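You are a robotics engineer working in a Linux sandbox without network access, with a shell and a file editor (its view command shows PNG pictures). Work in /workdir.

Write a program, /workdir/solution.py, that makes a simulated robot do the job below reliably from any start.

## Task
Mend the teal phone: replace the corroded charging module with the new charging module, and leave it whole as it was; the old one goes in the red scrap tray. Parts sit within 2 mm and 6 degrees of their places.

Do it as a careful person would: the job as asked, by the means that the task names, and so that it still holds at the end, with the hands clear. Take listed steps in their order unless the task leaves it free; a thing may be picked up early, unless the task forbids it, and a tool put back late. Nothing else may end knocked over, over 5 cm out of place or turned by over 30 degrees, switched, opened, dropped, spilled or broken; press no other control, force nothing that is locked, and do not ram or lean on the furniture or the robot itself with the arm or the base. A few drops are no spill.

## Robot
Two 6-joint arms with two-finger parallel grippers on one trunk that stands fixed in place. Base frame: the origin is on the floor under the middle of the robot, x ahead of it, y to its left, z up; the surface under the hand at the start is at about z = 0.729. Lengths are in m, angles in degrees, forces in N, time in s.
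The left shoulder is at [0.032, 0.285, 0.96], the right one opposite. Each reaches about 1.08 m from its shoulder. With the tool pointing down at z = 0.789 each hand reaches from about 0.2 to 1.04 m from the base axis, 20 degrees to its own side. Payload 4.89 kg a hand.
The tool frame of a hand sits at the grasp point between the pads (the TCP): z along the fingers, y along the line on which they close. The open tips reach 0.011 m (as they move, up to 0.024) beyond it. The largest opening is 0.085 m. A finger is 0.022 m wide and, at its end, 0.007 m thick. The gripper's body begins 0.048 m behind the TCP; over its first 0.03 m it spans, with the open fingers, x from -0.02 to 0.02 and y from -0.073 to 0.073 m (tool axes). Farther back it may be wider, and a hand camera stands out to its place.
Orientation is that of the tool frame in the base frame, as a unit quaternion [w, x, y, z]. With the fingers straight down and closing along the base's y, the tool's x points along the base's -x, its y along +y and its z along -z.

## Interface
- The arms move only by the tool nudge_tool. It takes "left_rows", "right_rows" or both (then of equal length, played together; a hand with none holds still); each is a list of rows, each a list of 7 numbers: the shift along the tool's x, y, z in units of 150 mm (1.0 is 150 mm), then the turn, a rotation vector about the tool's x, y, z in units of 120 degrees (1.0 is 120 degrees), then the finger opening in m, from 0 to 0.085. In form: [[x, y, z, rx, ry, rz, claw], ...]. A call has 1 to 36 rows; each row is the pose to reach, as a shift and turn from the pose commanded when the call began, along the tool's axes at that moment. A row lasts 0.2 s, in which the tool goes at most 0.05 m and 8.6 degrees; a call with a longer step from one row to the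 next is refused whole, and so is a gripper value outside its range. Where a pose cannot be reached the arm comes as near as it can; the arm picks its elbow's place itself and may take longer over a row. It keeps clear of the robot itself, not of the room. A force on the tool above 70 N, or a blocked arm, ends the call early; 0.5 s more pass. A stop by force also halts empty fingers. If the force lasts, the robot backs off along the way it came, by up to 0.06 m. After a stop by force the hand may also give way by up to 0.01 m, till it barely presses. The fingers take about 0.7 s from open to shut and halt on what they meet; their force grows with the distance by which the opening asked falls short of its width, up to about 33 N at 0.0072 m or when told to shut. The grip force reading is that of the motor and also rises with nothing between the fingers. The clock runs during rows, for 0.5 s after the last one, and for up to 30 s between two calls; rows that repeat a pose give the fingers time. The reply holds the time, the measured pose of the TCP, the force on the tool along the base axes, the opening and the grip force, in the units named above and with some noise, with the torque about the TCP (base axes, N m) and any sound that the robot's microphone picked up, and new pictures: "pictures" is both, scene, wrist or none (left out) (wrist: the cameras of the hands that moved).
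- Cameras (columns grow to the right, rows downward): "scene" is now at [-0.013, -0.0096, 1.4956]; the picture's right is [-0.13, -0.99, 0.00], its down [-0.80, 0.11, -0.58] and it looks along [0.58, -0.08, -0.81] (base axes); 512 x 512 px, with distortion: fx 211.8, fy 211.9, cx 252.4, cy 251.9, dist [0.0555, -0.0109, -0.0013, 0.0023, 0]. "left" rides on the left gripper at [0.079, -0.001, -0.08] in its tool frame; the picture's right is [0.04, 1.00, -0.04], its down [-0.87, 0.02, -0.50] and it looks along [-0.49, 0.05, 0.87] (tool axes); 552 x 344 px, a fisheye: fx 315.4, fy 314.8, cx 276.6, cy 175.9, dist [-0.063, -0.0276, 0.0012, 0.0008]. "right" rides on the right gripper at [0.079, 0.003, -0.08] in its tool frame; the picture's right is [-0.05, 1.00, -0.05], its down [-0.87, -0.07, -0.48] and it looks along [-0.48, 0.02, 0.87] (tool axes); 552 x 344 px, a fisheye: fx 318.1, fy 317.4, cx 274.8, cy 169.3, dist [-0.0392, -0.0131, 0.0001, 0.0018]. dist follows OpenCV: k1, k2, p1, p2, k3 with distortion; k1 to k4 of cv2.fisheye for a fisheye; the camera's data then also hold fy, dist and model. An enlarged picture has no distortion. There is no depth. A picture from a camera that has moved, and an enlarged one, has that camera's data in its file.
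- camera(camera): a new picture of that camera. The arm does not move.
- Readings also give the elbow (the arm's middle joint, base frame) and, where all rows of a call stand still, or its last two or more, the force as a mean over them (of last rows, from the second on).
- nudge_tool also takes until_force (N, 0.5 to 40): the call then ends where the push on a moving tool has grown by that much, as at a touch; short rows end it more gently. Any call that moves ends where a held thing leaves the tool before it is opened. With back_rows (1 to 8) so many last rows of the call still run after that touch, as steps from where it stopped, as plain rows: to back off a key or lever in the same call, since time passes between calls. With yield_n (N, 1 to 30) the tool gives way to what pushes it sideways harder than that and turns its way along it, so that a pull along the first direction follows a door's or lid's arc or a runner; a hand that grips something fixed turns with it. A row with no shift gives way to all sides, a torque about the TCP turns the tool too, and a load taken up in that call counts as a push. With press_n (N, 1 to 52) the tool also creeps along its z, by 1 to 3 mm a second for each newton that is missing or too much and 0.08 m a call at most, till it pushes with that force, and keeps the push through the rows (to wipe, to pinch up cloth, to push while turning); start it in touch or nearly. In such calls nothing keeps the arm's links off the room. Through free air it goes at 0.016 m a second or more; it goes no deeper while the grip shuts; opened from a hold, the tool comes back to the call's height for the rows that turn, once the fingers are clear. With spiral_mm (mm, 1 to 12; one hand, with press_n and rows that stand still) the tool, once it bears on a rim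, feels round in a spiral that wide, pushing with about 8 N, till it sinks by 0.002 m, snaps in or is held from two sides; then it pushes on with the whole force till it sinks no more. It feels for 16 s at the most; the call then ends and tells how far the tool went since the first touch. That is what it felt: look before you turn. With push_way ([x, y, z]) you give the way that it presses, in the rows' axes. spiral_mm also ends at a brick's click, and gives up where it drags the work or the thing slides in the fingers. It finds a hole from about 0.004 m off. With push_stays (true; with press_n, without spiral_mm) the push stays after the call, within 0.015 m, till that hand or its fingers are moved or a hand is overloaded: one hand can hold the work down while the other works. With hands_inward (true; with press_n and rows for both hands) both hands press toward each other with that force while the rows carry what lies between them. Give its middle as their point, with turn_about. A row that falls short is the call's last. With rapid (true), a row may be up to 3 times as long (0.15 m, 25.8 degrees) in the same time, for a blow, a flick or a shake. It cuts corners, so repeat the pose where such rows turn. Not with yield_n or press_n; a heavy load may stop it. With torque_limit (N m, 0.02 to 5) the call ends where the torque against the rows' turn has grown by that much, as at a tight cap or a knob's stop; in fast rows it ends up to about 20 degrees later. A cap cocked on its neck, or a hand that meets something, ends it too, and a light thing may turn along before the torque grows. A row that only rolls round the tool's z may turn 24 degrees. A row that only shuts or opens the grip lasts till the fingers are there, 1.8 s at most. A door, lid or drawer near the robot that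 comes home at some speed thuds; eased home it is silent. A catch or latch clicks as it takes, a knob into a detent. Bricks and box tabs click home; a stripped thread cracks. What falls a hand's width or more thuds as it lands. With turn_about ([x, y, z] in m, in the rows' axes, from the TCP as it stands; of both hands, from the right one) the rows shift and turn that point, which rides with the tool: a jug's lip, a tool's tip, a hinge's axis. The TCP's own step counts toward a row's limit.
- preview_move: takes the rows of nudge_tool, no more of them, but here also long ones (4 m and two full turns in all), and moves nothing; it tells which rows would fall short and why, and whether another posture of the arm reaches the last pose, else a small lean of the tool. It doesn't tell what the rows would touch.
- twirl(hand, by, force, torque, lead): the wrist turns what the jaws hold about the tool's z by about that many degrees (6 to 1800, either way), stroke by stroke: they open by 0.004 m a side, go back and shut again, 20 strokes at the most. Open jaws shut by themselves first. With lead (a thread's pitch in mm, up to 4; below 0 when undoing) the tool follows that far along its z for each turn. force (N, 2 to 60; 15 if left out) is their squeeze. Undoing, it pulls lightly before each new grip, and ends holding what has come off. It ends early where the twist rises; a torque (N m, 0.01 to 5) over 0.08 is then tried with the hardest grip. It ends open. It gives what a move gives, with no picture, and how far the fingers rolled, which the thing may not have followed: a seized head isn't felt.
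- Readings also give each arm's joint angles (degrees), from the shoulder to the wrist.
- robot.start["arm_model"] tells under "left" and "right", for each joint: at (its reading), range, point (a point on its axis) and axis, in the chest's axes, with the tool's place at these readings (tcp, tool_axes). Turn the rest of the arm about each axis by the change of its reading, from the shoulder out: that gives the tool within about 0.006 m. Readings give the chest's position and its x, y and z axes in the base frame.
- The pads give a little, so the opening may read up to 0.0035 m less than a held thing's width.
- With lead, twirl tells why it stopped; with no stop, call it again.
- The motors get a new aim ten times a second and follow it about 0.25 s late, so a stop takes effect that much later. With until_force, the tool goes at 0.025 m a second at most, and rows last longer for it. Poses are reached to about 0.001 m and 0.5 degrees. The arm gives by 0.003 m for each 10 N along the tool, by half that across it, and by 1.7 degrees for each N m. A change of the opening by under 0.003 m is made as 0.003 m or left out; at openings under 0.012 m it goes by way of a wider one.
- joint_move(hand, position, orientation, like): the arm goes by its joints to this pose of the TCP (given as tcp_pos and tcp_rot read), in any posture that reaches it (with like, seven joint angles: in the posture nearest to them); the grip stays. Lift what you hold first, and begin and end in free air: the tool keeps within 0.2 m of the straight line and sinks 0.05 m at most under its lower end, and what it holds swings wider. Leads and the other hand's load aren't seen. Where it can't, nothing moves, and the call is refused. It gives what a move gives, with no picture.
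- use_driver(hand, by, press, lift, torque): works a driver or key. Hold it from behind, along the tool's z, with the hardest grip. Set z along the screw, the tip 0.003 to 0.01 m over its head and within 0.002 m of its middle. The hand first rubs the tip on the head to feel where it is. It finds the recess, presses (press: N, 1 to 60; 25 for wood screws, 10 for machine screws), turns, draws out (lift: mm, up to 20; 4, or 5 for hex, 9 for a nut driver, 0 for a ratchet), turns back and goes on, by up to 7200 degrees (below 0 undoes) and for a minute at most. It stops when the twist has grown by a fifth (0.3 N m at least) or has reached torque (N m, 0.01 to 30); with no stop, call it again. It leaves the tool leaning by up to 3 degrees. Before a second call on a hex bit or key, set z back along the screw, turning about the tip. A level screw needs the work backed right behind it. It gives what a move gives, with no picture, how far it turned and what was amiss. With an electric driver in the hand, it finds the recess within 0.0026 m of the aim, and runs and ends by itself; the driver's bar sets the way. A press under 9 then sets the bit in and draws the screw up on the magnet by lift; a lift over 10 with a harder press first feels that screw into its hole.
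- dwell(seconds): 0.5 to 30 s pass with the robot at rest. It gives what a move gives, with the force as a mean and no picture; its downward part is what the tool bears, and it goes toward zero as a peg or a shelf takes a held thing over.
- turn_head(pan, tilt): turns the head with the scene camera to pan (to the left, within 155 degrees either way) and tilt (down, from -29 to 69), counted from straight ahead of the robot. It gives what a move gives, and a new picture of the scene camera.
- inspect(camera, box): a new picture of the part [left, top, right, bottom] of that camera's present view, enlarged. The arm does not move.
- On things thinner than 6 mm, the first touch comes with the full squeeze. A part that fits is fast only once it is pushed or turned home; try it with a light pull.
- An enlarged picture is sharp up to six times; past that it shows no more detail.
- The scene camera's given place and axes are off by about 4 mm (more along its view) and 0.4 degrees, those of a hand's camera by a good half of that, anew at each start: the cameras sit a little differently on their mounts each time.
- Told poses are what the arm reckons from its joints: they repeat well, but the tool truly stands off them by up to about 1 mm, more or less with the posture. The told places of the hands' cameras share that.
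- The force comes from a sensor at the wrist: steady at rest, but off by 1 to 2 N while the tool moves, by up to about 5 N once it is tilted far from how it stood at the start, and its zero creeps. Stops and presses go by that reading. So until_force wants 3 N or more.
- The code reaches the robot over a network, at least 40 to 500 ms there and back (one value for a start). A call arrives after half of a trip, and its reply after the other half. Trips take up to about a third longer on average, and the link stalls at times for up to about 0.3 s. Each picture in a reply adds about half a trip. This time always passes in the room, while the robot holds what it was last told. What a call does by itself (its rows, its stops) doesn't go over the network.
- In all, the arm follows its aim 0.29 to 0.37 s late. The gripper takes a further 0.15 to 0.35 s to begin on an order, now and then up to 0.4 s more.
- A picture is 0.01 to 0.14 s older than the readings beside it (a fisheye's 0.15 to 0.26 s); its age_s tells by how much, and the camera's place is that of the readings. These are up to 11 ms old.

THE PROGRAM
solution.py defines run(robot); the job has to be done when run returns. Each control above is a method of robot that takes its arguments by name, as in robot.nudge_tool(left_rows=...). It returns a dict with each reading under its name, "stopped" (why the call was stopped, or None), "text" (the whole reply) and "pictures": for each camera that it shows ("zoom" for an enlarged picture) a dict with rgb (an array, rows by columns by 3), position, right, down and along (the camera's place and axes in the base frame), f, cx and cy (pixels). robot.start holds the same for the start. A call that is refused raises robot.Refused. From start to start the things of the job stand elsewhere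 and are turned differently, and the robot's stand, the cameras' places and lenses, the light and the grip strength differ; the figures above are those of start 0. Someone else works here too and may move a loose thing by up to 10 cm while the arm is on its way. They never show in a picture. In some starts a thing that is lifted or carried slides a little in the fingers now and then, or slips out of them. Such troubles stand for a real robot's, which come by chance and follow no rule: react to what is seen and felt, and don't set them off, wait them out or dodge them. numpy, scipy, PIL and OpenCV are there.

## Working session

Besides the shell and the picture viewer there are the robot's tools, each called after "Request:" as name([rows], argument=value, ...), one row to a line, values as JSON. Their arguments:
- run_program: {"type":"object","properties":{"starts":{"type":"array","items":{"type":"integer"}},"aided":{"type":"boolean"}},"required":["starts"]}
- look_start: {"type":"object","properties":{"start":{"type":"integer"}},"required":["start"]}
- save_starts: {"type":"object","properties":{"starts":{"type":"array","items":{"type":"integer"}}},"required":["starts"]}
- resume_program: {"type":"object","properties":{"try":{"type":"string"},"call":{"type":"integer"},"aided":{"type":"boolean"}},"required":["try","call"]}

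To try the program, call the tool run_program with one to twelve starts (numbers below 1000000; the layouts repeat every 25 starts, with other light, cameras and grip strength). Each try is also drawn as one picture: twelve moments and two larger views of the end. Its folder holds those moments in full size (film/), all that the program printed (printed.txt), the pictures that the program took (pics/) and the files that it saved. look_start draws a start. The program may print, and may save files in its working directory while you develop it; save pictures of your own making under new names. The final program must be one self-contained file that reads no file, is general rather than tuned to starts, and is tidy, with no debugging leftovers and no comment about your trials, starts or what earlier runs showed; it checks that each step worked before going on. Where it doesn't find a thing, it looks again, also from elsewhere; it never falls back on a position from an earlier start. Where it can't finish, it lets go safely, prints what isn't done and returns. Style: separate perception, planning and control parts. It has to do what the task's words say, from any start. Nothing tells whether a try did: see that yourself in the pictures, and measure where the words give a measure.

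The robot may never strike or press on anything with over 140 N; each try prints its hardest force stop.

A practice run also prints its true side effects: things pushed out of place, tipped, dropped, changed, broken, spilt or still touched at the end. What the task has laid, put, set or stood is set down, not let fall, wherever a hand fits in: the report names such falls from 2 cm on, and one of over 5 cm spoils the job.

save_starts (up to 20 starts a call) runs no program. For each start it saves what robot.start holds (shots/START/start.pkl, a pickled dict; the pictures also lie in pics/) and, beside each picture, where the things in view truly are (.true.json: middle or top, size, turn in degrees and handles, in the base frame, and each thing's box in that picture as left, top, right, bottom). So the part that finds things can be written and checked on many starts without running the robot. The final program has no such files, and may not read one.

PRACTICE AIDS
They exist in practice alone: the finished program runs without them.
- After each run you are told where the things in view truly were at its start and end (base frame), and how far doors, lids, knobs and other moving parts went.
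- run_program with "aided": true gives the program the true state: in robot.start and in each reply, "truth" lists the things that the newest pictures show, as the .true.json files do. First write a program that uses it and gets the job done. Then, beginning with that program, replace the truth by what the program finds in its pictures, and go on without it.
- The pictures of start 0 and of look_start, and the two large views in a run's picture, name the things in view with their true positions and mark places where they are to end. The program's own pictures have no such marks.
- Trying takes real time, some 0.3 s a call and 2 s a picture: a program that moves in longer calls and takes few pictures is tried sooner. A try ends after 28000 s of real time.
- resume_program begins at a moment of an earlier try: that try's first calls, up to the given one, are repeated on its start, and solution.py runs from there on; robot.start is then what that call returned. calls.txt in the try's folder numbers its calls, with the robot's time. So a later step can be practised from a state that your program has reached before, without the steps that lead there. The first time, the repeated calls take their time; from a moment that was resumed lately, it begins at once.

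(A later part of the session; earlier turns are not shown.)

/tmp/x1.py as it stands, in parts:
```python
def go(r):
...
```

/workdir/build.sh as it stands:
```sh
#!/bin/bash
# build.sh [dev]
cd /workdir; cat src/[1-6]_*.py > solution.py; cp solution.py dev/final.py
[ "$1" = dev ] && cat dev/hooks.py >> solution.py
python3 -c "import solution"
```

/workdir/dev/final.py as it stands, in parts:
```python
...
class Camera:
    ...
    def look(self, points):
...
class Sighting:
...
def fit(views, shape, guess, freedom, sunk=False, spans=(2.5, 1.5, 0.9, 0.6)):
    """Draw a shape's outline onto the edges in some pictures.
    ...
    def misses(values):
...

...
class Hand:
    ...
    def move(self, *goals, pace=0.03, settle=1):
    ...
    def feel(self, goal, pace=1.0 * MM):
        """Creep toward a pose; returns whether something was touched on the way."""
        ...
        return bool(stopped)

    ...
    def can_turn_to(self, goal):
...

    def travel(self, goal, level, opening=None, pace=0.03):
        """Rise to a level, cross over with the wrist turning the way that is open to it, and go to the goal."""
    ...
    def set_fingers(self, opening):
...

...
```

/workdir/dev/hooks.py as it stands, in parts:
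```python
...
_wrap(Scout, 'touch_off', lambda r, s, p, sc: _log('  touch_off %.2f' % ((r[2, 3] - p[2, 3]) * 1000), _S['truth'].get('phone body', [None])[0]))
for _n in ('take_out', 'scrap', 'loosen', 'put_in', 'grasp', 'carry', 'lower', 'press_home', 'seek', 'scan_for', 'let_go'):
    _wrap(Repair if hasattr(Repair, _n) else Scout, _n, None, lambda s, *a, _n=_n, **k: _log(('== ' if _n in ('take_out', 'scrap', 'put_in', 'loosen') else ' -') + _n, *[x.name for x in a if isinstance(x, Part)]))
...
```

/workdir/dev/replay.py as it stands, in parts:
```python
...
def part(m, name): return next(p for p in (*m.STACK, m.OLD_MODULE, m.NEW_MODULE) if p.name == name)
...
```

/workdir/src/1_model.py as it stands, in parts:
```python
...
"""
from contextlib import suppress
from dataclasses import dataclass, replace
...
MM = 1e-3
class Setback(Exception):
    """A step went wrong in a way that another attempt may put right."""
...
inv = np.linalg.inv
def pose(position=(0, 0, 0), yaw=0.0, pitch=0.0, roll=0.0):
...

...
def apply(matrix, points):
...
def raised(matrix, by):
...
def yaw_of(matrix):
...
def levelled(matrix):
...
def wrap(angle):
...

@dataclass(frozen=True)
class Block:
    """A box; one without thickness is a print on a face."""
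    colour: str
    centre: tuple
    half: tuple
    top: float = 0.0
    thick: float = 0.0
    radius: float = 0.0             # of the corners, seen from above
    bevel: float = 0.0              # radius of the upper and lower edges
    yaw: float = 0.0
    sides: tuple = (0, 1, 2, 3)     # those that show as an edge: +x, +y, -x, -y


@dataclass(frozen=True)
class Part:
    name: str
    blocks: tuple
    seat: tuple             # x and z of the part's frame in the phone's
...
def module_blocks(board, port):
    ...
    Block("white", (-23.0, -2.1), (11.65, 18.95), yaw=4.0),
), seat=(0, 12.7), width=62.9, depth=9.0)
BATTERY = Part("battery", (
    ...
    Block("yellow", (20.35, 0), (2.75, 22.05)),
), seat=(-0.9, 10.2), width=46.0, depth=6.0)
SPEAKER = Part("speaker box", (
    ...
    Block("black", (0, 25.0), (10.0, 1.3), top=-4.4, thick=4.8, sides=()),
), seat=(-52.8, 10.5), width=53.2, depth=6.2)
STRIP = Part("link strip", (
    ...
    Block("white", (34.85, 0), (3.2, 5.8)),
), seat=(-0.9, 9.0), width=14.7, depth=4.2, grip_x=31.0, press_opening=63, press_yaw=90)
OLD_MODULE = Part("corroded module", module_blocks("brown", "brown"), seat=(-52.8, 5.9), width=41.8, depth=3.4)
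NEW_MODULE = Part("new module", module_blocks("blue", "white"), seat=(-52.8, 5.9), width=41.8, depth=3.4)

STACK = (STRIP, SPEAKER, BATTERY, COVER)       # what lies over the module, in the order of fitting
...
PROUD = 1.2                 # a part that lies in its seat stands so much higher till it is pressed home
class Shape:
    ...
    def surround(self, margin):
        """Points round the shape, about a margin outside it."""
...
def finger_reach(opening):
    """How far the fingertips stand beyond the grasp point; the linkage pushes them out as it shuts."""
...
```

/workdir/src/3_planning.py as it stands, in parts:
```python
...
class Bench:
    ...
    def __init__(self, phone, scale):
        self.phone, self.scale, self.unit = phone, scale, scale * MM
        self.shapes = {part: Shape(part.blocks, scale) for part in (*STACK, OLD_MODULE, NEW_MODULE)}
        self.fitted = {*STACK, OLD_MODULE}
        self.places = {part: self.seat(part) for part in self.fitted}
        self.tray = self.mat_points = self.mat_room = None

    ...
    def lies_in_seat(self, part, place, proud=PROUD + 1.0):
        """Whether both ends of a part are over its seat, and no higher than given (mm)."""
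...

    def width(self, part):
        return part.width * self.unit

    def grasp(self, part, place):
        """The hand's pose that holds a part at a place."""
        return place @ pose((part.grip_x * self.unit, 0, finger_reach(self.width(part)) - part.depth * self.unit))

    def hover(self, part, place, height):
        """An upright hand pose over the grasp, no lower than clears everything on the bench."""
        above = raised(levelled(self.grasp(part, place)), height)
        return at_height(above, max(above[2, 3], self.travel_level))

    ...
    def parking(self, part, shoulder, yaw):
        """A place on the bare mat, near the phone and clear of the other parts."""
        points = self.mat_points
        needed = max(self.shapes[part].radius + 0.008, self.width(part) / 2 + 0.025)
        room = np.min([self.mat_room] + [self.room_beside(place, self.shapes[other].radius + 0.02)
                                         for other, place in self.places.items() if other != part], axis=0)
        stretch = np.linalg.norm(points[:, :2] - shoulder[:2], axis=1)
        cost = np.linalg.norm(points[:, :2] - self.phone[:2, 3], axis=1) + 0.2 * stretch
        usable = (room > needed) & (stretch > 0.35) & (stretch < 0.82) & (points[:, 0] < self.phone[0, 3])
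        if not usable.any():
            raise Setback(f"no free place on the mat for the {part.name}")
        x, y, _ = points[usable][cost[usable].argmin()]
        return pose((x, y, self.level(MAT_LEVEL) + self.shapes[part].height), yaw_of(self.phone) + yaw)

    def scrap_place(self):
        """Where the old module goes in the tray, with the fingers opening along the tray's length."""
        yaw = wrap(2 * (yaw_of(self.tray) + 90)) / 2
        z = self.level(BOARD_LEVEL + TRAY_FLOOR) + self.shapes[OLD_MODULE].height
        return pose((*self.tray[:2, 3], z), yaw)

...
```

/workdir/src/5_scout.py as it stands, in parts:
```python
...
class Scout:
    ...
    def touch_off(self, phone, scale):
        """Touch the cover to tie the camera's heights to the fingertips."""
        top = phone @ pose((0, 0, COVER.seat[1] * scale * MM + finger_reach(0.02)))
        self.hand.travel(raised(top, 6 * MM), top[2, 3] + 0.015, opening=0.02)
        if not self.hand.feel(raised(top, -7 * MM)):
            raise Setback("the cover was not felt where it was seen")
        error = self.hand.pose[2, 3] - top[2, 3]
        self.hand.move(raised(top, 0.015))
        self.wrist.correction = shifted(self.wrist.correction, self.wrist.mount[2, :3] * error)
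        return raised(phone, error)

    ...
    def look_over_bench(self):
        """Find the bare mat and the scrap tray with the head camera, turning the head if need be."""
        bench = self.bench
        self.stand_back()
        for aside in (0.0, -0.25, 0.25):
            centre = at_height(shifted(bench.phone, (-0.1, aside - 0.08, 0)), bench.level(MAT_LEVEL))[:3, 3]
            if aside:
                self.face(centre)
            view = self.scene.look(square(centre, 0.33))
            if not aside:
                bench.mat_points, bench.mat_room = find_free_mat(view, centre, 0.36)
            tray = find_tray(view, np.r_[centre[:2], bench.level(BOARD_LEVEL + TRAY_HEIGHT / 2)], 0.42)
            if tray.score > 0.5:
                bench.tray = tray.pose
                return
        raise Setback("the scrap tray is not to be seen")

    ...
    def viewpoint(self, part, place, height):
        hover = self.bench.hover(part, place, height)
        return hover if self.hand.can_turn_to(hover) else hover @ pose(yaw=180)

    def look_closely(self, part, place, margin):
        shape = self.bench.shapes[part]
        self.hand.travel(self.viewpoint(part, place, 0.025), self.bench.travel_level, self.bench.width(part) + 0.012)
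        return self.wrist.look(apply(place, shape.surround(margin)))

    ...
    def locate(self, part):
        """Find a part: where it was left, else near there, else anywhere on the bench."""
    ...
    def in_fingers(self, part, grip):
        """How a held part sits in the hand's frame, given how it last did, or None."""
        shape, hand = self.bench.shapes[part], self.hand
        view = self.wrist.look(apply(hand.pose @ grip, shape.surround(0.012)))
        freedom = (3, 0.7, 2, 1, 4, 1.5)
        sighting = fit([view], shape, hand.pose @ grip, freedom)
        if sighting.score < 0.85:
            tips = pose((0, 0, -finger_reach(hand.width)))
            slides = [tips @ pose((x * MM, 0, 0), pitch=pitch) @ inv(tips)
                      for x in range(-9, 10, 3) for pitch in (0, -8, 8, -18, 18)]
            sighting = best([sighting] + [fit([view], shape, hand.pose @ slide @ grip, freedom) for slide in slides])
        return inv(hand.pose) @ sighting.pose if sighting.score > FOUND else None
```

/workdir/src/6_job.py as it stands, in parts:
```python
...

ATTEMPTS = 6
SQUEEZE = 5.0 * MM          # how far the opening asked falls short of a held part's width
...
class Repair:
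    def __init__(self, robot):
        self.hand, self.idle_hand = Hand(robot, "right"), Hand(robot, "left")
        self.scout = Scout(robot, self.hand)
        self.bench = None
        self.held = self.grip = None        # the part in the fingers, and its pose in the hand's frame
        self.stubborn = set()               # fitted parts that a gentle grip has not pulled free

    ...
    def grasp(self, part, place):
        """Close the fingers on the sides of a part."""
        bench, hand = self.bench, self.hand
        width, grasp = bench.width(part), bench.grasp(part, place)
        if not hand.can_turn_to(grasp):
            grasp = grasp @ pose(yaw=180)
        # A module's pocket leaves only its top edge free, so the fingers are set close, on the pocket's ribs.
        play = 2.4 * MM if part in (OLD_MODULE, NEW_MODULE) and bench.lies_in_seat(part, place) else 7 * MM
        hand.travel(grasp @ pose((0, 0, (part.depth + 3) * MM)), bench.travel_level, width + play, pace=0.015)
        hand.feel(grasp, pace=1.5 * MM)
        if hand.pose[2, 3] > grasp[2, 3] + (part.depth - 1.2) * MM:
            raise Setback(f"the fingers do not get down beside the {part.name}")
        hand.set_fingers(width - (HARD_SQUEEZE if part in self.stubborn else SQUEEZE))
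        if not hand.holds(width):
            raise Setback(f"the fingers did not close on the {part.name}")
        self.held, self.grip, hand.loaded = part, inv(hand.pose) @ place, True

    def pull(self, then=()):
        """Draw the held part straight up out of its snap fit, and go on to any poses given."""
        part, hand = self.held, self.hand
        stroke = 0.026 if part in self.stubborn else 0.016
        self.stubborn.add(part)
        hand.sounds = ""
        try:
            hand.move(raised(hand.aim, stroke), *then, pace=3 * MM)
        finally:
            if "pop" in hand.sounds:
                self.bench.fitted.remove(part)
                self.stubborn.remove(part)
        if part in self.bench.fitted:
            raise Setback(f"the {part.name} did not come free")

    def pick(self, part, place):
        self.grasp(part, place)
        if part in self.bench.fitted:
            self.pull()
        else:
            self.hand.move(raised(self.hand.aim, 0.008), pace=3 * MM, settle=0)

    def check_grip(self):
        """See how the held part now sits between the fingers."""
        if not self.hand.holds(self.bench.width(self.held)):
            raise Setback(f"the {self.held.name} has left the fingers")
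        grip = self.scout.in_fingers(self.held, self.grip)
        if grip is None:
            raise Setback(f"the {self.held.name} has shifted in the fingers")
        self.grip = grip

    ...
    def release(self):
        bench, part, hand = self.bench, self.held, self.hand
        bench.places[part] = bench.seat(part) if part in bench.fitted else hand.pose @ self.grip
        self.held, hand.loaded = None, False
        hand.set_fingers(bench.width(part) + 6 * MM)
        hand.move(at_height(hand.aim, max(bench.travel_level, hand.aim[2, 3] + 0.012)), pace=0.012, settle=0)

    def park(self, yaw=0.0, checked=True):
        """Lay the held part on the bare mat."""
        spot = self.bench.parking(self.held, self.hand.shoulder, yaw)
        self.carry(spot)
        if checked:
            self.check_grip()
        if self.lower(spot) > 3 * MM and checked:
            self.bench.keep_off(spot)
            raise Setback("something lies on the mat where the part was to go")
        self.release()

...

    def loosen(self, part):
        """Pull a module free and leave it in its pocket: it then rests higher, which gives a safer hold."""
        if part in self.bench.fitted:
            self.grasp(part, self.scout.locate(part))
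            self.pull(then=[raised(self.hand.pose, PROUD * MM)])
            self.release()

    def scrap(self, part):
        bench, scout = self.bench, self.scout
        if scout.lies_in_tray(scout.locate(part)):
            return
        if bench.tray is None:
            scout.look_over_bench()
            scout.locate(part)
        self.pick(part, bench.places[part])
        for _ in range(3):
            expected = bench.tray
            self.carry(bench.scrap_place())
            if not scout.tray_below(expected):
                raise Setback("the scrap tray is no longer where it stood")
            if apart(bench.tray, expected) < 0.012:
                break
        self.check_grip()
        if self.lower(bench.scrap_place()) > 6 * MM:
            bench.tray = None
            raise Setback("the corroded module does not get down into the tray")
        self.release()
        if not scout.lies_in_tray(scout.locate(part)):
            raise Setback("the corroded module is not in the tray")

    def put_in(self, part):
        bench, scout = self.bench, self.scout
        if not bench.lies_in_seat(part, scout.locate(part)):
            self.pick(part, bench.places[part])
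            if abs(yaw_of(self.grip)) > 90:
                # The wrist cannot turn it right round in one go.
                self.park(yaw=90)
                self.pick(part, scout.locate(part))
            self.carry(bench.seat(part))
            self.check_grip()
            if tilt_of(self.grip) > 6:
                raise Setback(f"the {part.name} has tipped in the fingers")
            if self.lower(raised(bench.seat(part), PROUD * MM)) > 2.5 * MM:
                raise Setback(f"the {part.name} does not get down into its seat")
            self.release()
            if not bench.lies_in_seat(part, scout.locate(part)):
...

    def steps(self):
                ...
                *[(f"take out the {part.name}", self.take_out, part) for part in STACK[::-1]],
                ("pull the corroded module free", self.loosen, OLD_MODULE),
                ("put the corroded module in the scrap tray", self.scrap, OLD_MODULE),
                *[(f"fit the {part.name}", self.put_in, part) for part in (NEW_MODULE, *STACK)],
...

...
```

```bash
cd /workdir && mkdir -p old/v16 && cp src/*.py old/v16/ && python3 - <<'E'
import re
def sub(path, a, b, n=1):
    s=open(path).read(); assert s.count(a)>=1, (path,a); assert n==0 or s.count(a)==n, (path,a,s.count(a)); open(path,'w').write(s.replace(a,b))
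m='src/1_model.py'
sub(m,'''@dataclass(frozen=True)
class Part:
    name: str
    blocks: tuple
    seat: tuple             # x and z of the part's frame in the phone's
    width: float            # between the fingers
    depth: float            # how far below its top the fingertips take it
    grip_x: float = 0.0
''','''@dataclass(frozen=True)
class Hold:
    """A way to take a part."""
    width: float                    # between the fingers
    depth: float                    # of the fingertips below the part's top
    at: tuple = (0, 0)
    yaw: float = 0.0
    play: float = 7.0               # how much wider than the part the fingers come down


@dataclass(frozen=True)
class Part:
    name: str
    blocks: tuple
    seat: tuple                     # x and z of the part's frame in the phone's
    holds: tuple                    # those for which the fingers have room inside the phone
    spare_holds: tuple
''')
sub(m,'''), seat=(0, 12.7), width=62.9, depth=9.0)''','''), seat=(0, 12.7), holds=(Hold(62.9, 9.0),), spare_holds=(Hold(62.9, 9.0, (-35, 0)), Hold(62.9, 9.0, (35, 0))))''')
sub(m,'''), seat=(-0.9, 10.2), width=46.0, depth=6.0)''','''), seat=(-0.9, 10.2), holds=(Hold(46.0, 6.0),),
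    spare_holds=(Hold(58.5, 6.0, yaw=90), Hold(46.0, 6.0, (-20, 0)), Hold(58.5, 6.0, (0, -14), 90),
                 Hold(46.0, 6.0, (20, 0)), Hold(58.5, 6.0, (0, 14), 90)))''')
sub(m,'''), seat=(-52.8, 10.5), width=53.2, depth=6.2)''','''), seat=(-52.8, 10.5), holds=(Hold(53.2, 6.2),), spare_holds=tuple(Hold(22.4, 5.0, (0, y), 90) for y in (0, -16, 16)))''')
sub(m,'''), seat=(-0.9, 9.0), width=14.7, depth=4.2, grip_x=31.0, press_opening=63, press_yaw=90)
OLD_MODULE = Part("corroded module", module_blocks("brown", "brown"), seat=(-52.8, 5.9), width=41.8, depth=3.4)
NEW_MODULE = Part("new module", module_blocks("blue", "white"), seat=(-52.8, 5.9), width=41.8, depth=3.4)
''','''), seat=(-0.9, 9.0), holds=(Hold(14.7, 4.2, (31, 0)),), spare_holds=(Hold(14.7, 4.2, (-31, 0)),),
    press_opening=63, press_yaw=90)
MODULE_ENDS = (Hold(23.0, 3.4, (0, -12), 90), Hold(23.0, 3.4, (0, 12), 90))
OLD_MODULE = Part("corroded module", module_blocks("brown", "brown"), seat=(-52.8, 5.9),
                  holds=(Hold(23.0, 3.6, yaw=90, play=4), Hold(41.8, 3.4, play=3)), spare_holds=MODULE_ENDS)
NEW_MODULE = Part("new module", module_blocks("blue", "white"), seat=(-52.8, 5.9),
                  holds=(Hold(41.8, 3.4, play=5), Hold(23.0, 3.6, yaw=90, play=4)), spare_holds=MODULE_ENDS)
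''')
sub(m,'from contextlib','from collections import Counter\nfrom contextlib')
p='src/3_planning.py'
sub(p,'''        self.tray = self.mat''','''        self.misses = Counter()         # failed grasps on each part where it now lies
        self.tray = self.mat''')
sub(p,'''    def width(self, part):
        return part.width * self.unit

    def grasp(self, part, place):
        """The hand's pose that holds a part at a place."""
        return place @ pose((part.grip_x * self.unit, 0, finger_reach(self.width(part)) - part.depth * self.unit))

    def hover(self, part, place, height):
        """An upright hand pose over the grasp, no lower than clears everything on the bench."""
        above = raised(levelled(self.grasp(part, place)), height)
''','''    def hold(self, part, place):
        """How to take a part at a place: by choice with the fingers closing level, and anew after each miss."""
        holds = part.holds if self.lies_in_seat(part, place) else part.holds + part.spare_holds
        holds = sorted(holds, key=lambda hold: max(abs((place @ pose(yaw=hold.yaw))[2, 1]), 0.15))
        return holds[self.misses[part] % len(holds)]

    def width(self, hold):
        return hold.width * self.unit

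    def grasp(self, hold, place):
        """The hand's pose for a hold on a part at a place."""
        tips = place @ pose(np.array([*hold.at, -hold.depth]) * self.unit, hold.yaw)
        return tips @ pose((0, 0, finger_reach(self.width(hold))))

    def hover(self, hold, place, height):
        """An upright hand pose over the grasp, no lower than clears everything on the bench."""
        above = raised(levelled(self.grasp(hold, place)), height)
''')
sub(p,'''self.width(part) / 2 + 0.025)''','''max(map(self.width, part.holds)) / 2 + 0.025)''')
sub(p,'''    def scrap_place(self):
        """Where the old module goes in the tray, with the fingers opening along the tray's length."""
        yaw = wrap(2 * (yaw_of(self.tray) + 90)) / 2
''','''    def scrap_place(self, grip):
        """Where the old module goes in the tray, with the fingers opening along the tray's length."""
        yaw = wrap(2 * (yaw_of(self.tray) + 90)) / 2 + yaw_of(grip)
''')
s='src/5_scout.py'
sub(s,'''raised(top, 6 * MM), top[2, 3] + 0.015, opening=0.02)
        if not self.hand.feel(raised(top, -7 * MM)):''','''raised(top, 0.012), top[2, 3] + 0.02, opening=0.02)
        if not self.hand.feel(raised(top, -0.014)):''')
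sub(s,'''        self.hand.move(raised(top, 0.015))''','''        self.hand.move(raised(top, error + 0.012))''')
sub(s,'''        hover = self.bench.hover(part, place, height)''','''        hover = self.bench.hover(self.bench.hold(part, place), place, height)''')
sub(s,'''        shape = self.bench.shapes[part]
        self.hand.travel(self.viewpoint(part, place, 0.025), self.bench.travel_level, self.bench.width(part) + 0.012)
        return self.wrist.look(apply(place, shape.surround(margin)))''','''        bench = self.bench
        opening = bench.width(bench.hold(part, place)) + 0.016
        self.hand.travel(self.viewpoint(part, place, 0.025), bench.travel_level, opening)
        return self.wrist.look(apply(place, bench.shapes[part].surround(margin)))''')
sub(s,'''        freedom = (3, 0.7, 2, 1, 4, 1.5)
''','''        freedom = (np.array([(3, 0.7, 2), (1, 4, 1.5)]) @ np.abs(grip[:3, :3])).ravel()
''')
j='src/6_job.py'
sub(j,'ATTEMPTS = 6','ATTEMPTS = 8')
sub(j,'''        self.held = self.grip = None        # the part in the fingers, and its pose in the hand's frame
''','''        self.held = self.hold = None        # the part in the fingers, and how it was taken
        self.grip = None                    # its pose in the hand's frame
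''')
sub(j,'''        width, grasp = bench.width(part), bench.grasp(part, place)
        if not hand.can_turn_to(grasp):
            grasp = grasp @ pose(yaw=180)
        # A module's pocket leaves only its top edge free, so the fingers are set close, on the pocket's ribs.
        play = 2.4 * MM if part in (OLD_MODULE, NEW_MODULE) and bench.lies_in_seat(part, place) else 7 * MM
        hand.travel(grasp @ pose((0, 0, (part.depth + 3) * MM)), bench.travel_level, width + play, pace=0.015)
        hand.feel(grasp, pace=1.5 * MM)
        if hand.pose[2, 3] > grasp[2, 3] + (part.depth - 1.2) * MM:
            raise Setback(f"the fingers do not get down beside the {part.name}")
''','''        hold = bench.hold(part, place)
        width, grasp = bench.width(hold), bench.grasp(hold, place)
        if not hand.can_turn_to(grasp):
            grasp = grasp @ pose(yaw=180)
        bench.misses[part] += 1
        above = grasp @ pose((0, 0, (hold.depth + 3) * MM))
        hand.travel(above, bench.travel_level, width + hold.play * MM, pace=0.015)
        touched = hand.feel(grasp, pace=1.5 * MM)
        if (inv(grasp) @ hand.pose)[2, 3] > 0.55 * hold.depth * MM:
            raise Setback(f"the fingers do not get down beside the {part.name}")
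        if touched:
            hand.set_fingers(width - MM)        # fingers that shut hard while they stand on something ride up
''')
sub(j,'''        self.held, self.grip, hand.loaded = part, inv(hand.pose) @ place, True''','''        self.held, self.hold, self.grip, hand.loaded = part, hold, inv(hand.pose) @ place, True''')
sub(j,'''            self.hand.move(raised(self.hand.aim, 0.008), pace=3 * MM, settle=0)
''','''            self.hand.move(raised(self.hand.aim, 0.008), pace=3 * MM, settle=0)
        self.bench.misses[part] = 0
''')
sub(j,'''self.bench.width(self.held)''','''self.bench.width(self.hold)''')
sub(j,'''bench.width(part) + 6 * MM''','''bench.width(self.hold) + min(self.hold.play, 6) * MM''')
sub(j,'''    def pull(self, then=()):
        """Draw the held part straight up out of its snap fit, and go on to any poses given."""''','''    def pull(self):
        """Draw the held part straight up out of its snap fit."""''')
sub(j,'''stroke), *then, pace''','''stroke), pace''')
sub(j,'''    def loosen(self, part):
        """Pull a module free and leave it in its pocket: it then rests higher, which gives a safer hold."""
        if part in self.bench.fitted:
            self.grasp(part, self.scout.locate(part))
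            self.pull(then=[raised(self.hand.pose, PROUD * MM)])
            self.release()

''','')
sub(j,'''                ("pull the corroded module free", self.loosen, OLD_MODULE),
''','')
sub(j,'bench.scrap_place()','bench.scrap_place(self.grip)',2)
sub(j,'''    def park(self, yaw=0.0, checked=True):
        """Lay the held part on the bare mat."""
        spot = self.bench.parking(self.held, self.hand.shoulder, yaw)
''','''    def park(self, checked=True):
        """Lay the held part on the bare mat, as near to the phone's way round as a quarter turn of the wrist allows."""
        yaw = yaw_of(self.grip) - np.clip(yaw_of(self.grip), -95, 95)
        spot = self.bench.parking(self.held, self.hand.shoulder, yaw)
''')
sub(j,'''            if abs(yaw_of(self.grip)) > 90:
                # The wrist cannot turn it right round in one go.
                self.park(yaw=90)
''','''            if self.hold not in part.holds or abs(yaw_of(self.grip)) > 135:
                self.park()
''')
h='dev/hooks.py'
sub(h,"'scrap', 'loosen', 'put_in', 'grasp'","'scrap', 'put_in', 'grasp'")
E
grep -n "width(" src/*.py; ./build.sh dev
```

```text
src/3_planning.py:36:    def width(self, hold):
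src/3_planning.py:42:        return tips @ pose((0, 0, finger_reach(self.width(hold))))
src/5_scout.py:120:        opening = bench.width(bench.hold(part, place)) + 0.016
src/6_job.py:25:        width, grasp = bench.width(hold), bench.grasp(hold, place)
src/6_job.py:66:        if not self.hand.holds(self.bench.width(self.hold)):
src/6_job.py:94:        hand.set_fingers(bench.width(self.hold) + min(self.hold.play, 6) * MM)
```

```bash
cd /workdir && sed -i 's/yaw_of(self.grip), -95, 95)/yaw_of(self.grip), -90, 90)/' src/6_job.py && ./build.sh dev
```

```text
(no output)
```

Request:
run_program(starts=[0,2,3,4,5,6,8,9], aided=true)

```text
start 0: the program ran to its end; ended at 424 s after 238 calls; force stops 0; side effects: none; picture: runs/018_start0/film.png
truly, at the start (base frame, m): phone body middle [0.61, 0.039, 0.76], turned -108.0 degrees; charging module middle [0.57, -0.068, 0.746], turned -83.0 degrees; teal back cover middle [0.61, 0.039, 0.764], turned -108.0 degrees; scrap top [0.636, -0.201, 0.741], turned 148.0 degrees; red scrap tray middle [0.636, -0.201, 0.747], turned 148.0 degrees; phone holder middle [0.61, 0.039, 0.747], turned -108.0 degrees; port repair parts board middle [0.63, 0.058, 0.736], turned -91.0 degrees; port repair leaflet middle [0.898, 0.04, 0.862], turned -94.0 degrees
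truly, at the end (base frame, m): phone body middle [0.61, 0.039, 0.76], turned -108.0 degrees; charging module middle [0.564, 0.053, 0.761], turned -108.0 degrees; teal back cover middle [0.61, 0.039, 0.764], turned -108.0 degrees; corroded charging module middle [0.639, -0.206, 0.743], turned -125.0 degrees; scrap top [0.637, -0.201, 0.741], turned 148.0 degrees; red scrap tray middle [0.637, -0.201, 0.747], turned 148.0 degrees
Trying again: the battery does not get down into its seat
The phone is mended and the corroded module lies in the scrap tray.

start 2: the program ran to its end; ended at 424 s after 226 calls; force stops 0; side effects: none; picture: runs/018_start2/film.png
truly, at the start (base frame, m): phone body middle [0.656, 0.053, 0.755], turned -78.0 degrees; charging module middle [0.6, -0.086, 0.741], turned -86.0 degrees; teal back cover middle [0.656, 0.053, 0.758], turned -78.0 degrees; scrap top [0.7, -0.172, 0.735], turned 151.0 degrees; phone holder middle [0.656, 0.053, 0.741], turned -78.0 degrees; port repair parts board middle [0.652, 0.052, 0.731], turned -86.0 degrees; red scrap tray middle [0.7, -0.172, 0.741], turned 151.0 degrees; port repair leaflet middle [0.919, 0.07, 0.856], turned -83.0 degrees
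truly, at the end (base frame, m): phone body middle [0.656, 0.053, 0.755], turned -78.0 degrees; charging module middle [0.609, 0.043, 0.755], turned -78.0 degrees; teal back cover middle [0.656, 0.053, 0.758], turned -78.0 degrees; corroded charging module middle [0.702, -0.175, 0.737], turned -120.0 degrees; scrap top [0.7, -0.172, 0.735], turned 151.0 degrees; red scrap tray middle [0.7, -0.172, 0.741], turned 151.0 degrees
The phone is mended and the corroded module lies in the scrap tray.

start 3: the program ran to its end; ended at 611 s after 301 calls; force stops 0; side effects: none; picture: runs/018_start3/film.png
truly, at the start (base frame, m): phone body middle [0.69, 0.018, 0.768], turned -81.0 degrees; charging module middle [0.639, -0.098, 0.756], turned -115.0 degrees; teal back cover middle [0.69, 0.018, 0.772], turned -81.0 degrees; scrap top [0.7, -0.202, 0.75], turned -52.0 degrees; red scrap tray middle [0.7, -0.202, 0.756], turned -52.0 degrees; phone holder middle [0.69, 0.018, 0.755], turned -81.0 degrees; port repair parts board middle [0.695, 0.033, 0.746], turned -87.0 degrees
truly, at the end (base frame, m): phone body middle [0.691, 0.019, 0.768], turned -81.0 degrees; charging module middle [0.646, 0.012, 0.769], turned -81.0 degrees; teal back cover middle [0.691, 0.019, 0.772], turned -81.0 degrees; corroded charging module middle [0.703, -0.199, 0.752], turned -50.0 degrees; scrap top [0.7, -0.202, 0.75], turned -52.0 degrees; red scrap tray middle [0.7, -0.202, 0.756], turned -52.0 degrees
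Trying again: the scrap tray is no longer where it stood
Trying again: the scrap tray is no longer where it stood
Trying again: the scrap tray is no longer where it stood
Trying again: the fingers did not close on the corroded module
The phone is mended and the corroded module lies in the scrap tray.

start 4: the program ran to its end; ended at 438 s after 240 calls; force stops 0; side effects: none; picture: runs/018_start4/film.png
truly, at the start (base frame, m): phone body middle [0.61, 0.043, 0.766], turned -72.0 degrees; charging module middle [0.564, -0.101, 0.753], turned -92.0 degrees; teal back cover middle [0.61, 0.043, 0.769], turned -72.0 degrees; scrap top [0.632, -0.192, 0.747], turned -91.0 degrees; phone holder middle [0.61, 0.043, 0.753], turned -72.0 degrees; port repair parts board middle [0.629, 0.031, 0.743], turned -92.0 degrees; red scrap tray middle [0.632, -0.192, 0.753], turned -91.0 degrees; port repair leaflet middle [0.902, 0.029, 0.868], turned -91.0 degrees
truly, at the end (base frame, m): phone body middle [0.61, 0.043, 0.766], turned -72.0 degrees; charging module middle [0.566, 0.028, 0.767], turned -72.0 degrees; teal back cover middle [0.61, 0.043, 0.769], turned -72.0 degrees; corroded charging module middle [0.633, -0.195, 0.749], turned 180.0 degrees; scrap top [0.633, -0.192, 0.747], turned -91.0 degrees; red scrap tray middle [0.633, -0.192, 0.753], turned -91.0 degrees
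Trying again: stopped in row 6 (right hand): the held thing left the tool; the commanded pose is now the measured one
The phone is mended and the corroded module lies in the scrap tray.

start 5: the program ran to its end; ended at 571 s after 312 calls; force stops 0; side effects: none; picture: runs/018_start5/film.png
truly, at the start (base frame, m): phone body middle [0.729, -0.086, 0.751], turned -75.0 degrees; charging module middle [0.664, -0.222, 0.738], turned 105.0 degrees; teal back cover middle [0.729, -0.086, 0.754], turned -75.0 degrees; scrap top [0.751, -0.34, 0.732], turned -171.0 degrees; phone holder middle [0.729, -0.086, 0.738], turned -75.0 degrees; port repair parts board middle [0.738, -0.101, 0.728], turned -94.0 degrees; red scrap tray middle [0.751, -0.34, 0.738], turned -171.0 degrees
truly, at the end (base frame, m): phone body middle [0.729, -0.086, 0.751], turned -75.0 degrees; charging module middle [0.685, -0.098, 0.752], turned -75.0 degrees; teal back cover middle [0.729, -0.086, 0.754], turned -75.0 degrees; corroded charging module middle [0.744, -0.334, 0.734], turned 90.0 degrees; scrap top [0.751, -0.34, 0.732], turned -171.0 degrees; red scrap tray middle [0.751, -0.34, 0.738], turned -171.0 degrees; phone holder middle [0.729, -0.086, 0.738], turned -75.0 degrees; port repair parts board middle [0.738, -0.101, 0.728], turned -94.0 degrees
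Trying again: something lies on the mat where the part was to go
Trying again: stopped in row 10 (right hand): the held thing left the tool; the commanded pose is now the measured one
Trying again: the fingers did not close on the battery
The phone is mended and the corroded module lies in the scrap tray.

start 6: the program ran to its end; ended at 483 s after 225 calls; force stops 0; side effects: none; picture: runs/018_start6/film.png
truly, at the start (base frame, m): phone body middle [0.631, 0.03, 0.758], turned -75.0 degrees; charging module middle [0.607, -0.09, 0.743], turned -102.0 degrees; teal back cover middle [0.631, 0.03, 0.761], turned -75.0 degrees; scrap top [0.697, -0.16, 0.737], turned 32.0 degrees; phone holder middle [0.631, 0.03, 0.744], turned -75.0 degrees; port repair parts board middle [0.657, 0.043, 0.733], turned -86.0 degrees; red scrap tray middle [0.697, -0.16, 0.743], turned 32.0 degrees; port repair leaflet middle [0.923, 0.037, 0.858], turned -87.0 degrees
truly, at the end (base frame, m): phone body middle [0.631, 0.03, 0.758], turned -75.0 degrees; charging module middle [0.583, 0.017, 0.758], turned -75.0 degrees; teal back cover middle [0.631, 0.03, 0.761], turned -75.0 degrees; corroded charging module middle [0.693, -0.16, 0.739], turned 125.0 degrees; scrap top [0.697, -0.16, 0.737], turned 32.0 degrees; red scrap tray middle [0.697, -0.16, 0.743], turned 32.0 degrees
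The phone is mended and the corroded module lies in the scrap tray.

start 8: the program ran to its end; ended at 669 s after 334 calls; force stops 0; side effects: none; picture: runs/018_start8/film.png
truly, at the start (base frame, m): phone body middle [0.675, -0.054, 0.754], turned -76.0 degrees; charging module middle [0.599, -0.167, 0.741], turned -89.0 degrees; teal back cover middle [0.675, -0.054, 0.758], turned -76.0 degrees; scrap top [0.688, -0.27, 0.735], turned 99.0 degrees; red scrap tray middle [0.688, -0.27, 0.741], turned 99.0 degrees; phone holder middle [0.675, -0.054, 0.741], turned -76.0 degrees; port repair parts board middle [0.671, -0.04, 0.731], turned -93.0 degrees; port repair leaflet middle [0.94, -0.049, 0.856], turned -95.0 degrees
truly, at the end (base frame, m): phone body middle [0.675, -0.054, 0.754], turned -76.0 degrees; charging module middle [0.629, -0.065, 0.755], turned -76.0 degrees; teal back cover middle [0.675, -0.054, 0.758], turned -76.0 degrees; corroded charging module middle [0.687, -0.274, 0.737], turned -170.0 degrees; scrap top [0.688, -0.27, 0.735], turned 99.0 degrees; red scrap tray middle [0.688, -0.27, 0.741], turned 99.0 degrees; phone holder middle [0.675, -0.054, 0.741], turned -76.0 degrees; port repair parts board middle [0.671, -0.04, 0.731], turned -93.0 degrees
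Trying again: the scrap tray is no longer where it stood
Trying again: the scrap tray is no longer where it stood
Trying again: the fingers did not close on the new module
Trying again: the new module has tipped in the fingers
Trying again: the new module does not lie in its seat
Trying again: the fingers did not close on the link strip
The phone is mended and the corroded module lies in the scrap tray.

start 9: the program ran to its end; ended at 386 s after 225 calls; force stops 0; side effects: none; picture: runs/018_start9/film.png
truly, at the start (base frame, m): phone body middle [0.64, 0.074, 0.757], turned -92.0 degrees; charging module middle [0.621, -0.042, 0.743], turned -75.0 degrees; teal back cover middle [0.64, 0.074, 0.76], turned -92.0 degrees; scrap top [0.721, -0.122, 0.737], turned -103.0 degrees; red scrap tray middle [0.721, -0.122, 0.743], turned -103.0 degrees; phone holder middle [0.64, 0.074, 0.743], turned -92.0 degrees; port repair parts board middle [0.666, 0.088, 0.733], turned -83.0 degrees
truly, at the end (base frame, m): phone body middle [0.64, 0.074, 0.757], turned -91.0 degrees; charging module middle [0.593, 0.075, 0.757], turned -92.0 degrees; teal back cover middle [0.64, 0.074, 0.76], turned -91.0 degrees; corroded charging module middle [0.717, -0.126, 0.74], turned 170.0 degrees; scrap top [0.721, -0.122, 0.737], turned -103.0 degrees; red scrap tray middle [0.721, -0.122, 0.743], turned -103.0 degrees
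The phone is mended and the corroded module lies in the scrap tray.
```

```bash
cd /workdir && cat > dev/ctx.sh <<'E'
#!/bin/bash
# ctx.sh run from to : log lines of these calls
awk -v a=$2 -v b=$3 '$1>=a && $1<=b' /workdir/runs/$1/log.txt | sed 's/ *the force on the tool changed.*/ TOUCH/; s/  */ /g' | cut -c1-${4:-190}
E
chmod +x dev/ctx.sh; grep -H PRINT runs/018_start*/log.txt | cut -c6-110; dev/ctx.sh 018_start0 158 190
```

```text
018_start0/log.txt:175 319.0 PRINT Trying again: the battery does not get down into its seat
018_start0/log.txt:237 421.3 PRINT The phone is mended and the corroded module lies in the scrap tray.
018_start2/log.txt:225 420.9 PRINT The phone is mended and the corroded module lies in the scrap tray.
018_start3/log.txt: 82 174.4 PRINT Trying again: the scrap tray is no longer where it stood
018_start3/log.txt:104 220.8 PRINT Trying again: the scrap tray is no longer where it stood
018_start3/log.txt:125 271.6 PRINT Trying again: the scrap tray is no longer where it stood
018_start3/log.txt:143 310.7 PRINT Trying again: the fingers did not close on the corroded module
018_start3/log.txt:300 605.2 PRINT The phone is mended and the corroded module lies in the scrap tray.
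018_start4/log.txt: 41  81.9 PRINT Trying again: stopped in row 6 (right hand): the held thing left the t
018_start4/log.txt:239 434.5 PRINT The phone is mended and the corroded module lies in the scrap tray.
018_start5/log.txt: 31  61.8 PRINT Trying again: something lies on the mat where the part was to go
018_start5/log.txt:135 264.2 PRINT Trying again: stopped in row 10 (right hand): the held thing left the 
018_start5/log.txt:225 418.7 PRINT Trying again: the fingers did not close on the battery
018_start5/log.txt:311 566.6 PRINT The phone is mended and the corroded module lies in the scrap tray.
018_start6/log.txt:224 478.1 PRINT The phone is mended and the corroded module lies in the scrap tray.
018_start8/log.txt: 81 173.8 PRINT Trying again: the scrap tray is no longer where it stood
018_start8/log.txt:102 225.3 PRINT Trying again: the scrap tray is no longer where it stood
018_start8/log.txt:141 308.1 PRINT Trying again: the fingers did not close on the new module
018_start8/log.txt:153 328.6 PRINT Trying again: the new module has tipped in the fingers
018_start8/log.txt:180 382.8 PRINT Trying again: the new module does not lie in its seat
018_start8/log.txt:212 438.8 PRINT Trying again: the fingers did not close on the link strip
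018_start8/log.txt:333 665.7 PRINT The phone is mended and the corroded module lies in the scrap tray.
018_start9/log.txt:224 382.0 PRINT The phone is mended and the corroded module lies in the scrap tray.
158 292.0 mv F tip (-52.2 0.7 11.7 | 0.1 0.1 0.3) err [-0.87 -0.32 0. ] w 0.0/0.0 g 26 f [-0.1 -0.5 1.2] ): TOUCH
158 292.0 proud 1.2
159 293.1 mv tip (-52.1 0.8 11.6 | 0.1 0.1 0.3) err [-0.97 -0.42 -1.9 ] w 0.0/0.0 g 23 f [-0.4 -0.5 4.2] 
160 294.4 mv tip (-52.2 0.9 11.4 | 0.1 -0.2 0.3) err [-0.91 -0.52 -3.7 ] w 0.0/0.0 g 23 f [ 0.1 -1.9 8.4] 
161 295.7 mv tip (-51.6 0.9 11.2 | 0.1 -0.2 0.5) err [-1.38 -0.53 -5.5 ] w 0.0/0.0 g 23 f [-1.7 -0.5 12.5] 
162 297.0 mv tip (-52.0 0.6 10.2 | 0.1 -0.2 0.4) err [-1.22 -0.33 -6.5 ] w 0.0/0.0 g 23 f [-1.3 -3.3 15.2] heard: snap 
163 298.7 mv tip (-52.4 0.3 13.6 | 0.1 -0.1 0.4) err [-0.57 -0.02 0.1 ] w 0.0/0.0 g 27 f [ 0. -0.4 -0.7] 
164 300.6 mv F tip (-52.2 0.6 10.3 | 0.1 -0.1 0.4) err [-0.77 -0.22 0. ] w 0.0/0.0 g 27 f [ 0.1 -0.4 0.2] ): TOUCH
164 300.6 proud -0.2
165 301.5 mv tip (-52.2 0.7 20.8 | 0.1 -0.1 0.4) err [-0.87 -0.32 -0.08] w 0.0/0.0 g 27 f [ 0.3 -0.9 -0.9] 
165 301.5 == put_in battery
166 305.4 mv tip (-197.9 49.6 26.4 | 0.1 -0.1 0.4) err [-0.34 -0.66 -0.08] w 61.9/62.1 g 0 f [ 0.3 -1. -0.2] 
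167 305.4 fit battery [33] score 0.95 seat (-197.4 48.6 -30.7 | -0.0 -0.1 -0.1) chg (-0.2 -0.3 0.4 | -0.1 -0.1 -0.2) vs truth [-0.04 0.27 -0.24] yaw 0.3 tilt 0
167 305.4 -grasp battery
168 307.8 mv tip (-197.6 49.3 -15.9 | 0.1 -0.1 0.4) err [-0.84 -0.42 -0.43] w 52.8/53.1 g 0 f [-0.1 -0.3 0. ] 
169 309.9 mv F tip (-197.7 49.4 -24.8 | 0.1 -0.1 0.4) err [-0.74 -0.52 -0.53] w 52.8/53.1 g 0 f [ 0.3 -0.6 0. ] 
170 311.6 mv tip (-197.7 49.4 -25.8 | 0.1 -0.1 0.4) err [-0.74 -0.52 -0.73] w 46.0/41.1 g 19 f [ 0.2 -0.6 0.4] 
171 312.9 mv tip (-197.6 49.2 -18.7 | 0.1 -0.1 0.4) err [-0.84 -0.32 0.17] w 46.0/41.1 g 19 f [ 0.5 -0.6 -0.8] 
171 312.9 -carry
172 316.4 mv tip (0.0 1.6 17.9 | 0.1 -0.1 0.4) err [-0.56 -0.64 -0.04] w 46.0/41.1 g 19 f [-0.5 -0.3 -1.2] 
173 316.4 fit battery [34] score 0.86 seat (-0.3 1.9 12.7 | -0.2 -0.1 -0.2) chg (-0.6 1.2 -0.2 | -0.2 -0.1 -0.2) vs truth [-0.27 1.15 0.22] yaw 0.2 tilt 0
173 316.4 slide battery (-0.6 1.2 -0.2 | -0.2 -0.1 -0.2)
173 316.4 -lower
174 317.4 mv tip (0.8 0.9 17.8 | 0.1 0.1 0.8) err [-0.91 -0.9 0.06] w 46.0/41.1 g 19 f [-0.2 -0.1 -1. ] 
175 319.0 mv F tip (0.8 0.2 11.0 | 0.1 0.1 0.8) err [-0.61 -0.2 0. ] w 46.0/41.1 g 19 f [-0.5 0.2 0.1] ): TOUCH
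175 319.0 rest 4.6
175 319.0 PRINT Trying again: the battery does not get down into its seat
175 319.0 -let_go
176 320.1 mv tip (1.0 0.4 11.2 | 0.0 0.2 0.7) err [-0.3 -0.2 -0.2] w 46.0/41.1 g 19 f [-2.7 0.6 0.8] 
176 320.1 -carry
177 323.5 mv tip (-196.9 49.6 18.8 | 0.1 0.1 0.8) err [-1.35 -1.37 -0.71] w 46.0/41.1 g 19 f [ 0.5 -0.9 -0.7] 
177 323.5 -lower
178 324.4 mv tip (-196.7 49.5 18.8 | 0.1 0.1 0.8) err [-1.45 -1.27 -0.71] w 46.0/41.1 g 19 f [ 0.2 -1. -0.9] 
179 327.7 mv F tip (-196.9 49.6 -21.3 | 0.1 0.1 0.8) err [-1.35 -1.37 -0.61] w 46.0/41.1 g 19 f [ 0.3 -0.1 -0.2] 
180 329.9 mv F tip (-196.8 49.6 -25.8 | 0.1 0.1 0.8) err [-1.45 -1.37 0. ] w 46.0/41.1 g 19 f [0. 0. 0.7] ): TOUCH
180 329.9 rest 0.1
181 331.6 mv tip (-196.7 49.6 -24.8 | 0.1 0.1 0.8) err [-1.55 -1.37 0. ] w 52.1/52.1 g 0 f [ 0.1 0. -0.3] 
182 333.3 mv tip (-196.7 49.8 24.3 | 0.1 0.1 0.8) err [-1.55 -1.57 -0.18] w 52.1/52.1 g 0 f [ 0.1 -0.3 -0.6] 
182 333.3 == put_in battery
183 335.2 mv tip (-197.5 51.6 26.4 | -0.4 0.1 0.3) err [-0.88 -1.46 -0.08] w 61.9/62.1 g 0 f [ 0.3 -0.7 -0.6] 
184 335.2 fit battery [35] score 0.95 seat (-196.3 49.8 -31.0 | 0.0 -0.0 -0.1) chg (0.7 -0.1 -0.1 | 0.2 -0.1 -0.3) vs truth [ 0.37 0.11 -0.54] yaw -0.6 tilt 0
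184 335.2 -grasp battery
185 337.4 mv tip (-196.3 50.9 -16.8 | -0.4 0.1 0.3) err [-1.23 -0.68 0.17] w 53.2/53.1 g 0 f [-0.2 -0.2 0. ] 
186 339.6 mv F tip (-196.3 51.1 -25.7 | -0.4 0.1 0.3) err [-1.23 -0.88 0.07] w 53.2/53.1 g 0 f [-0.2 -0.3 0.3] 
187 341.4 mv tip (-196.4 51.1 -26.8 | -0.4 0.1 0.3) err [-1.13 -0.88 -0.03] w 46.0/41.1 g 19 f [-0.5 -0.3 0.4] 
188 342.8 mv tip (-196.6 51.6 -18.7 | -0.4 0.1 0.3) err [-1.13 -1.38 -0.13] w 46.0/41.1 g 19 f [-0.1 -0.4 -1.5] 
188 342.8 -carry
189 346.3 mv tip (0.3 2.0 16.6 | -0.9 0.1 0.3) err [-0.57 -0.59 0.55] w 46.0/41.1 g 19 f [-0.1 -0.3 -0.7] 
190 346.3 fit battery [36] score 0.87 seat (0.5 2.2 12.3 | -1.2 -0.0 -0.1) chg (0.1 1.4 -0.1 | -0.7 -0.0 -0.1) vs truth [ 0.51 0.16 -0.26] yaw 0.2 tilt 0
190 346.3 slide battery (0.1 1.4 -0.1 | -0.7 -0.0 -0.1)
190 346.3 -lower
```

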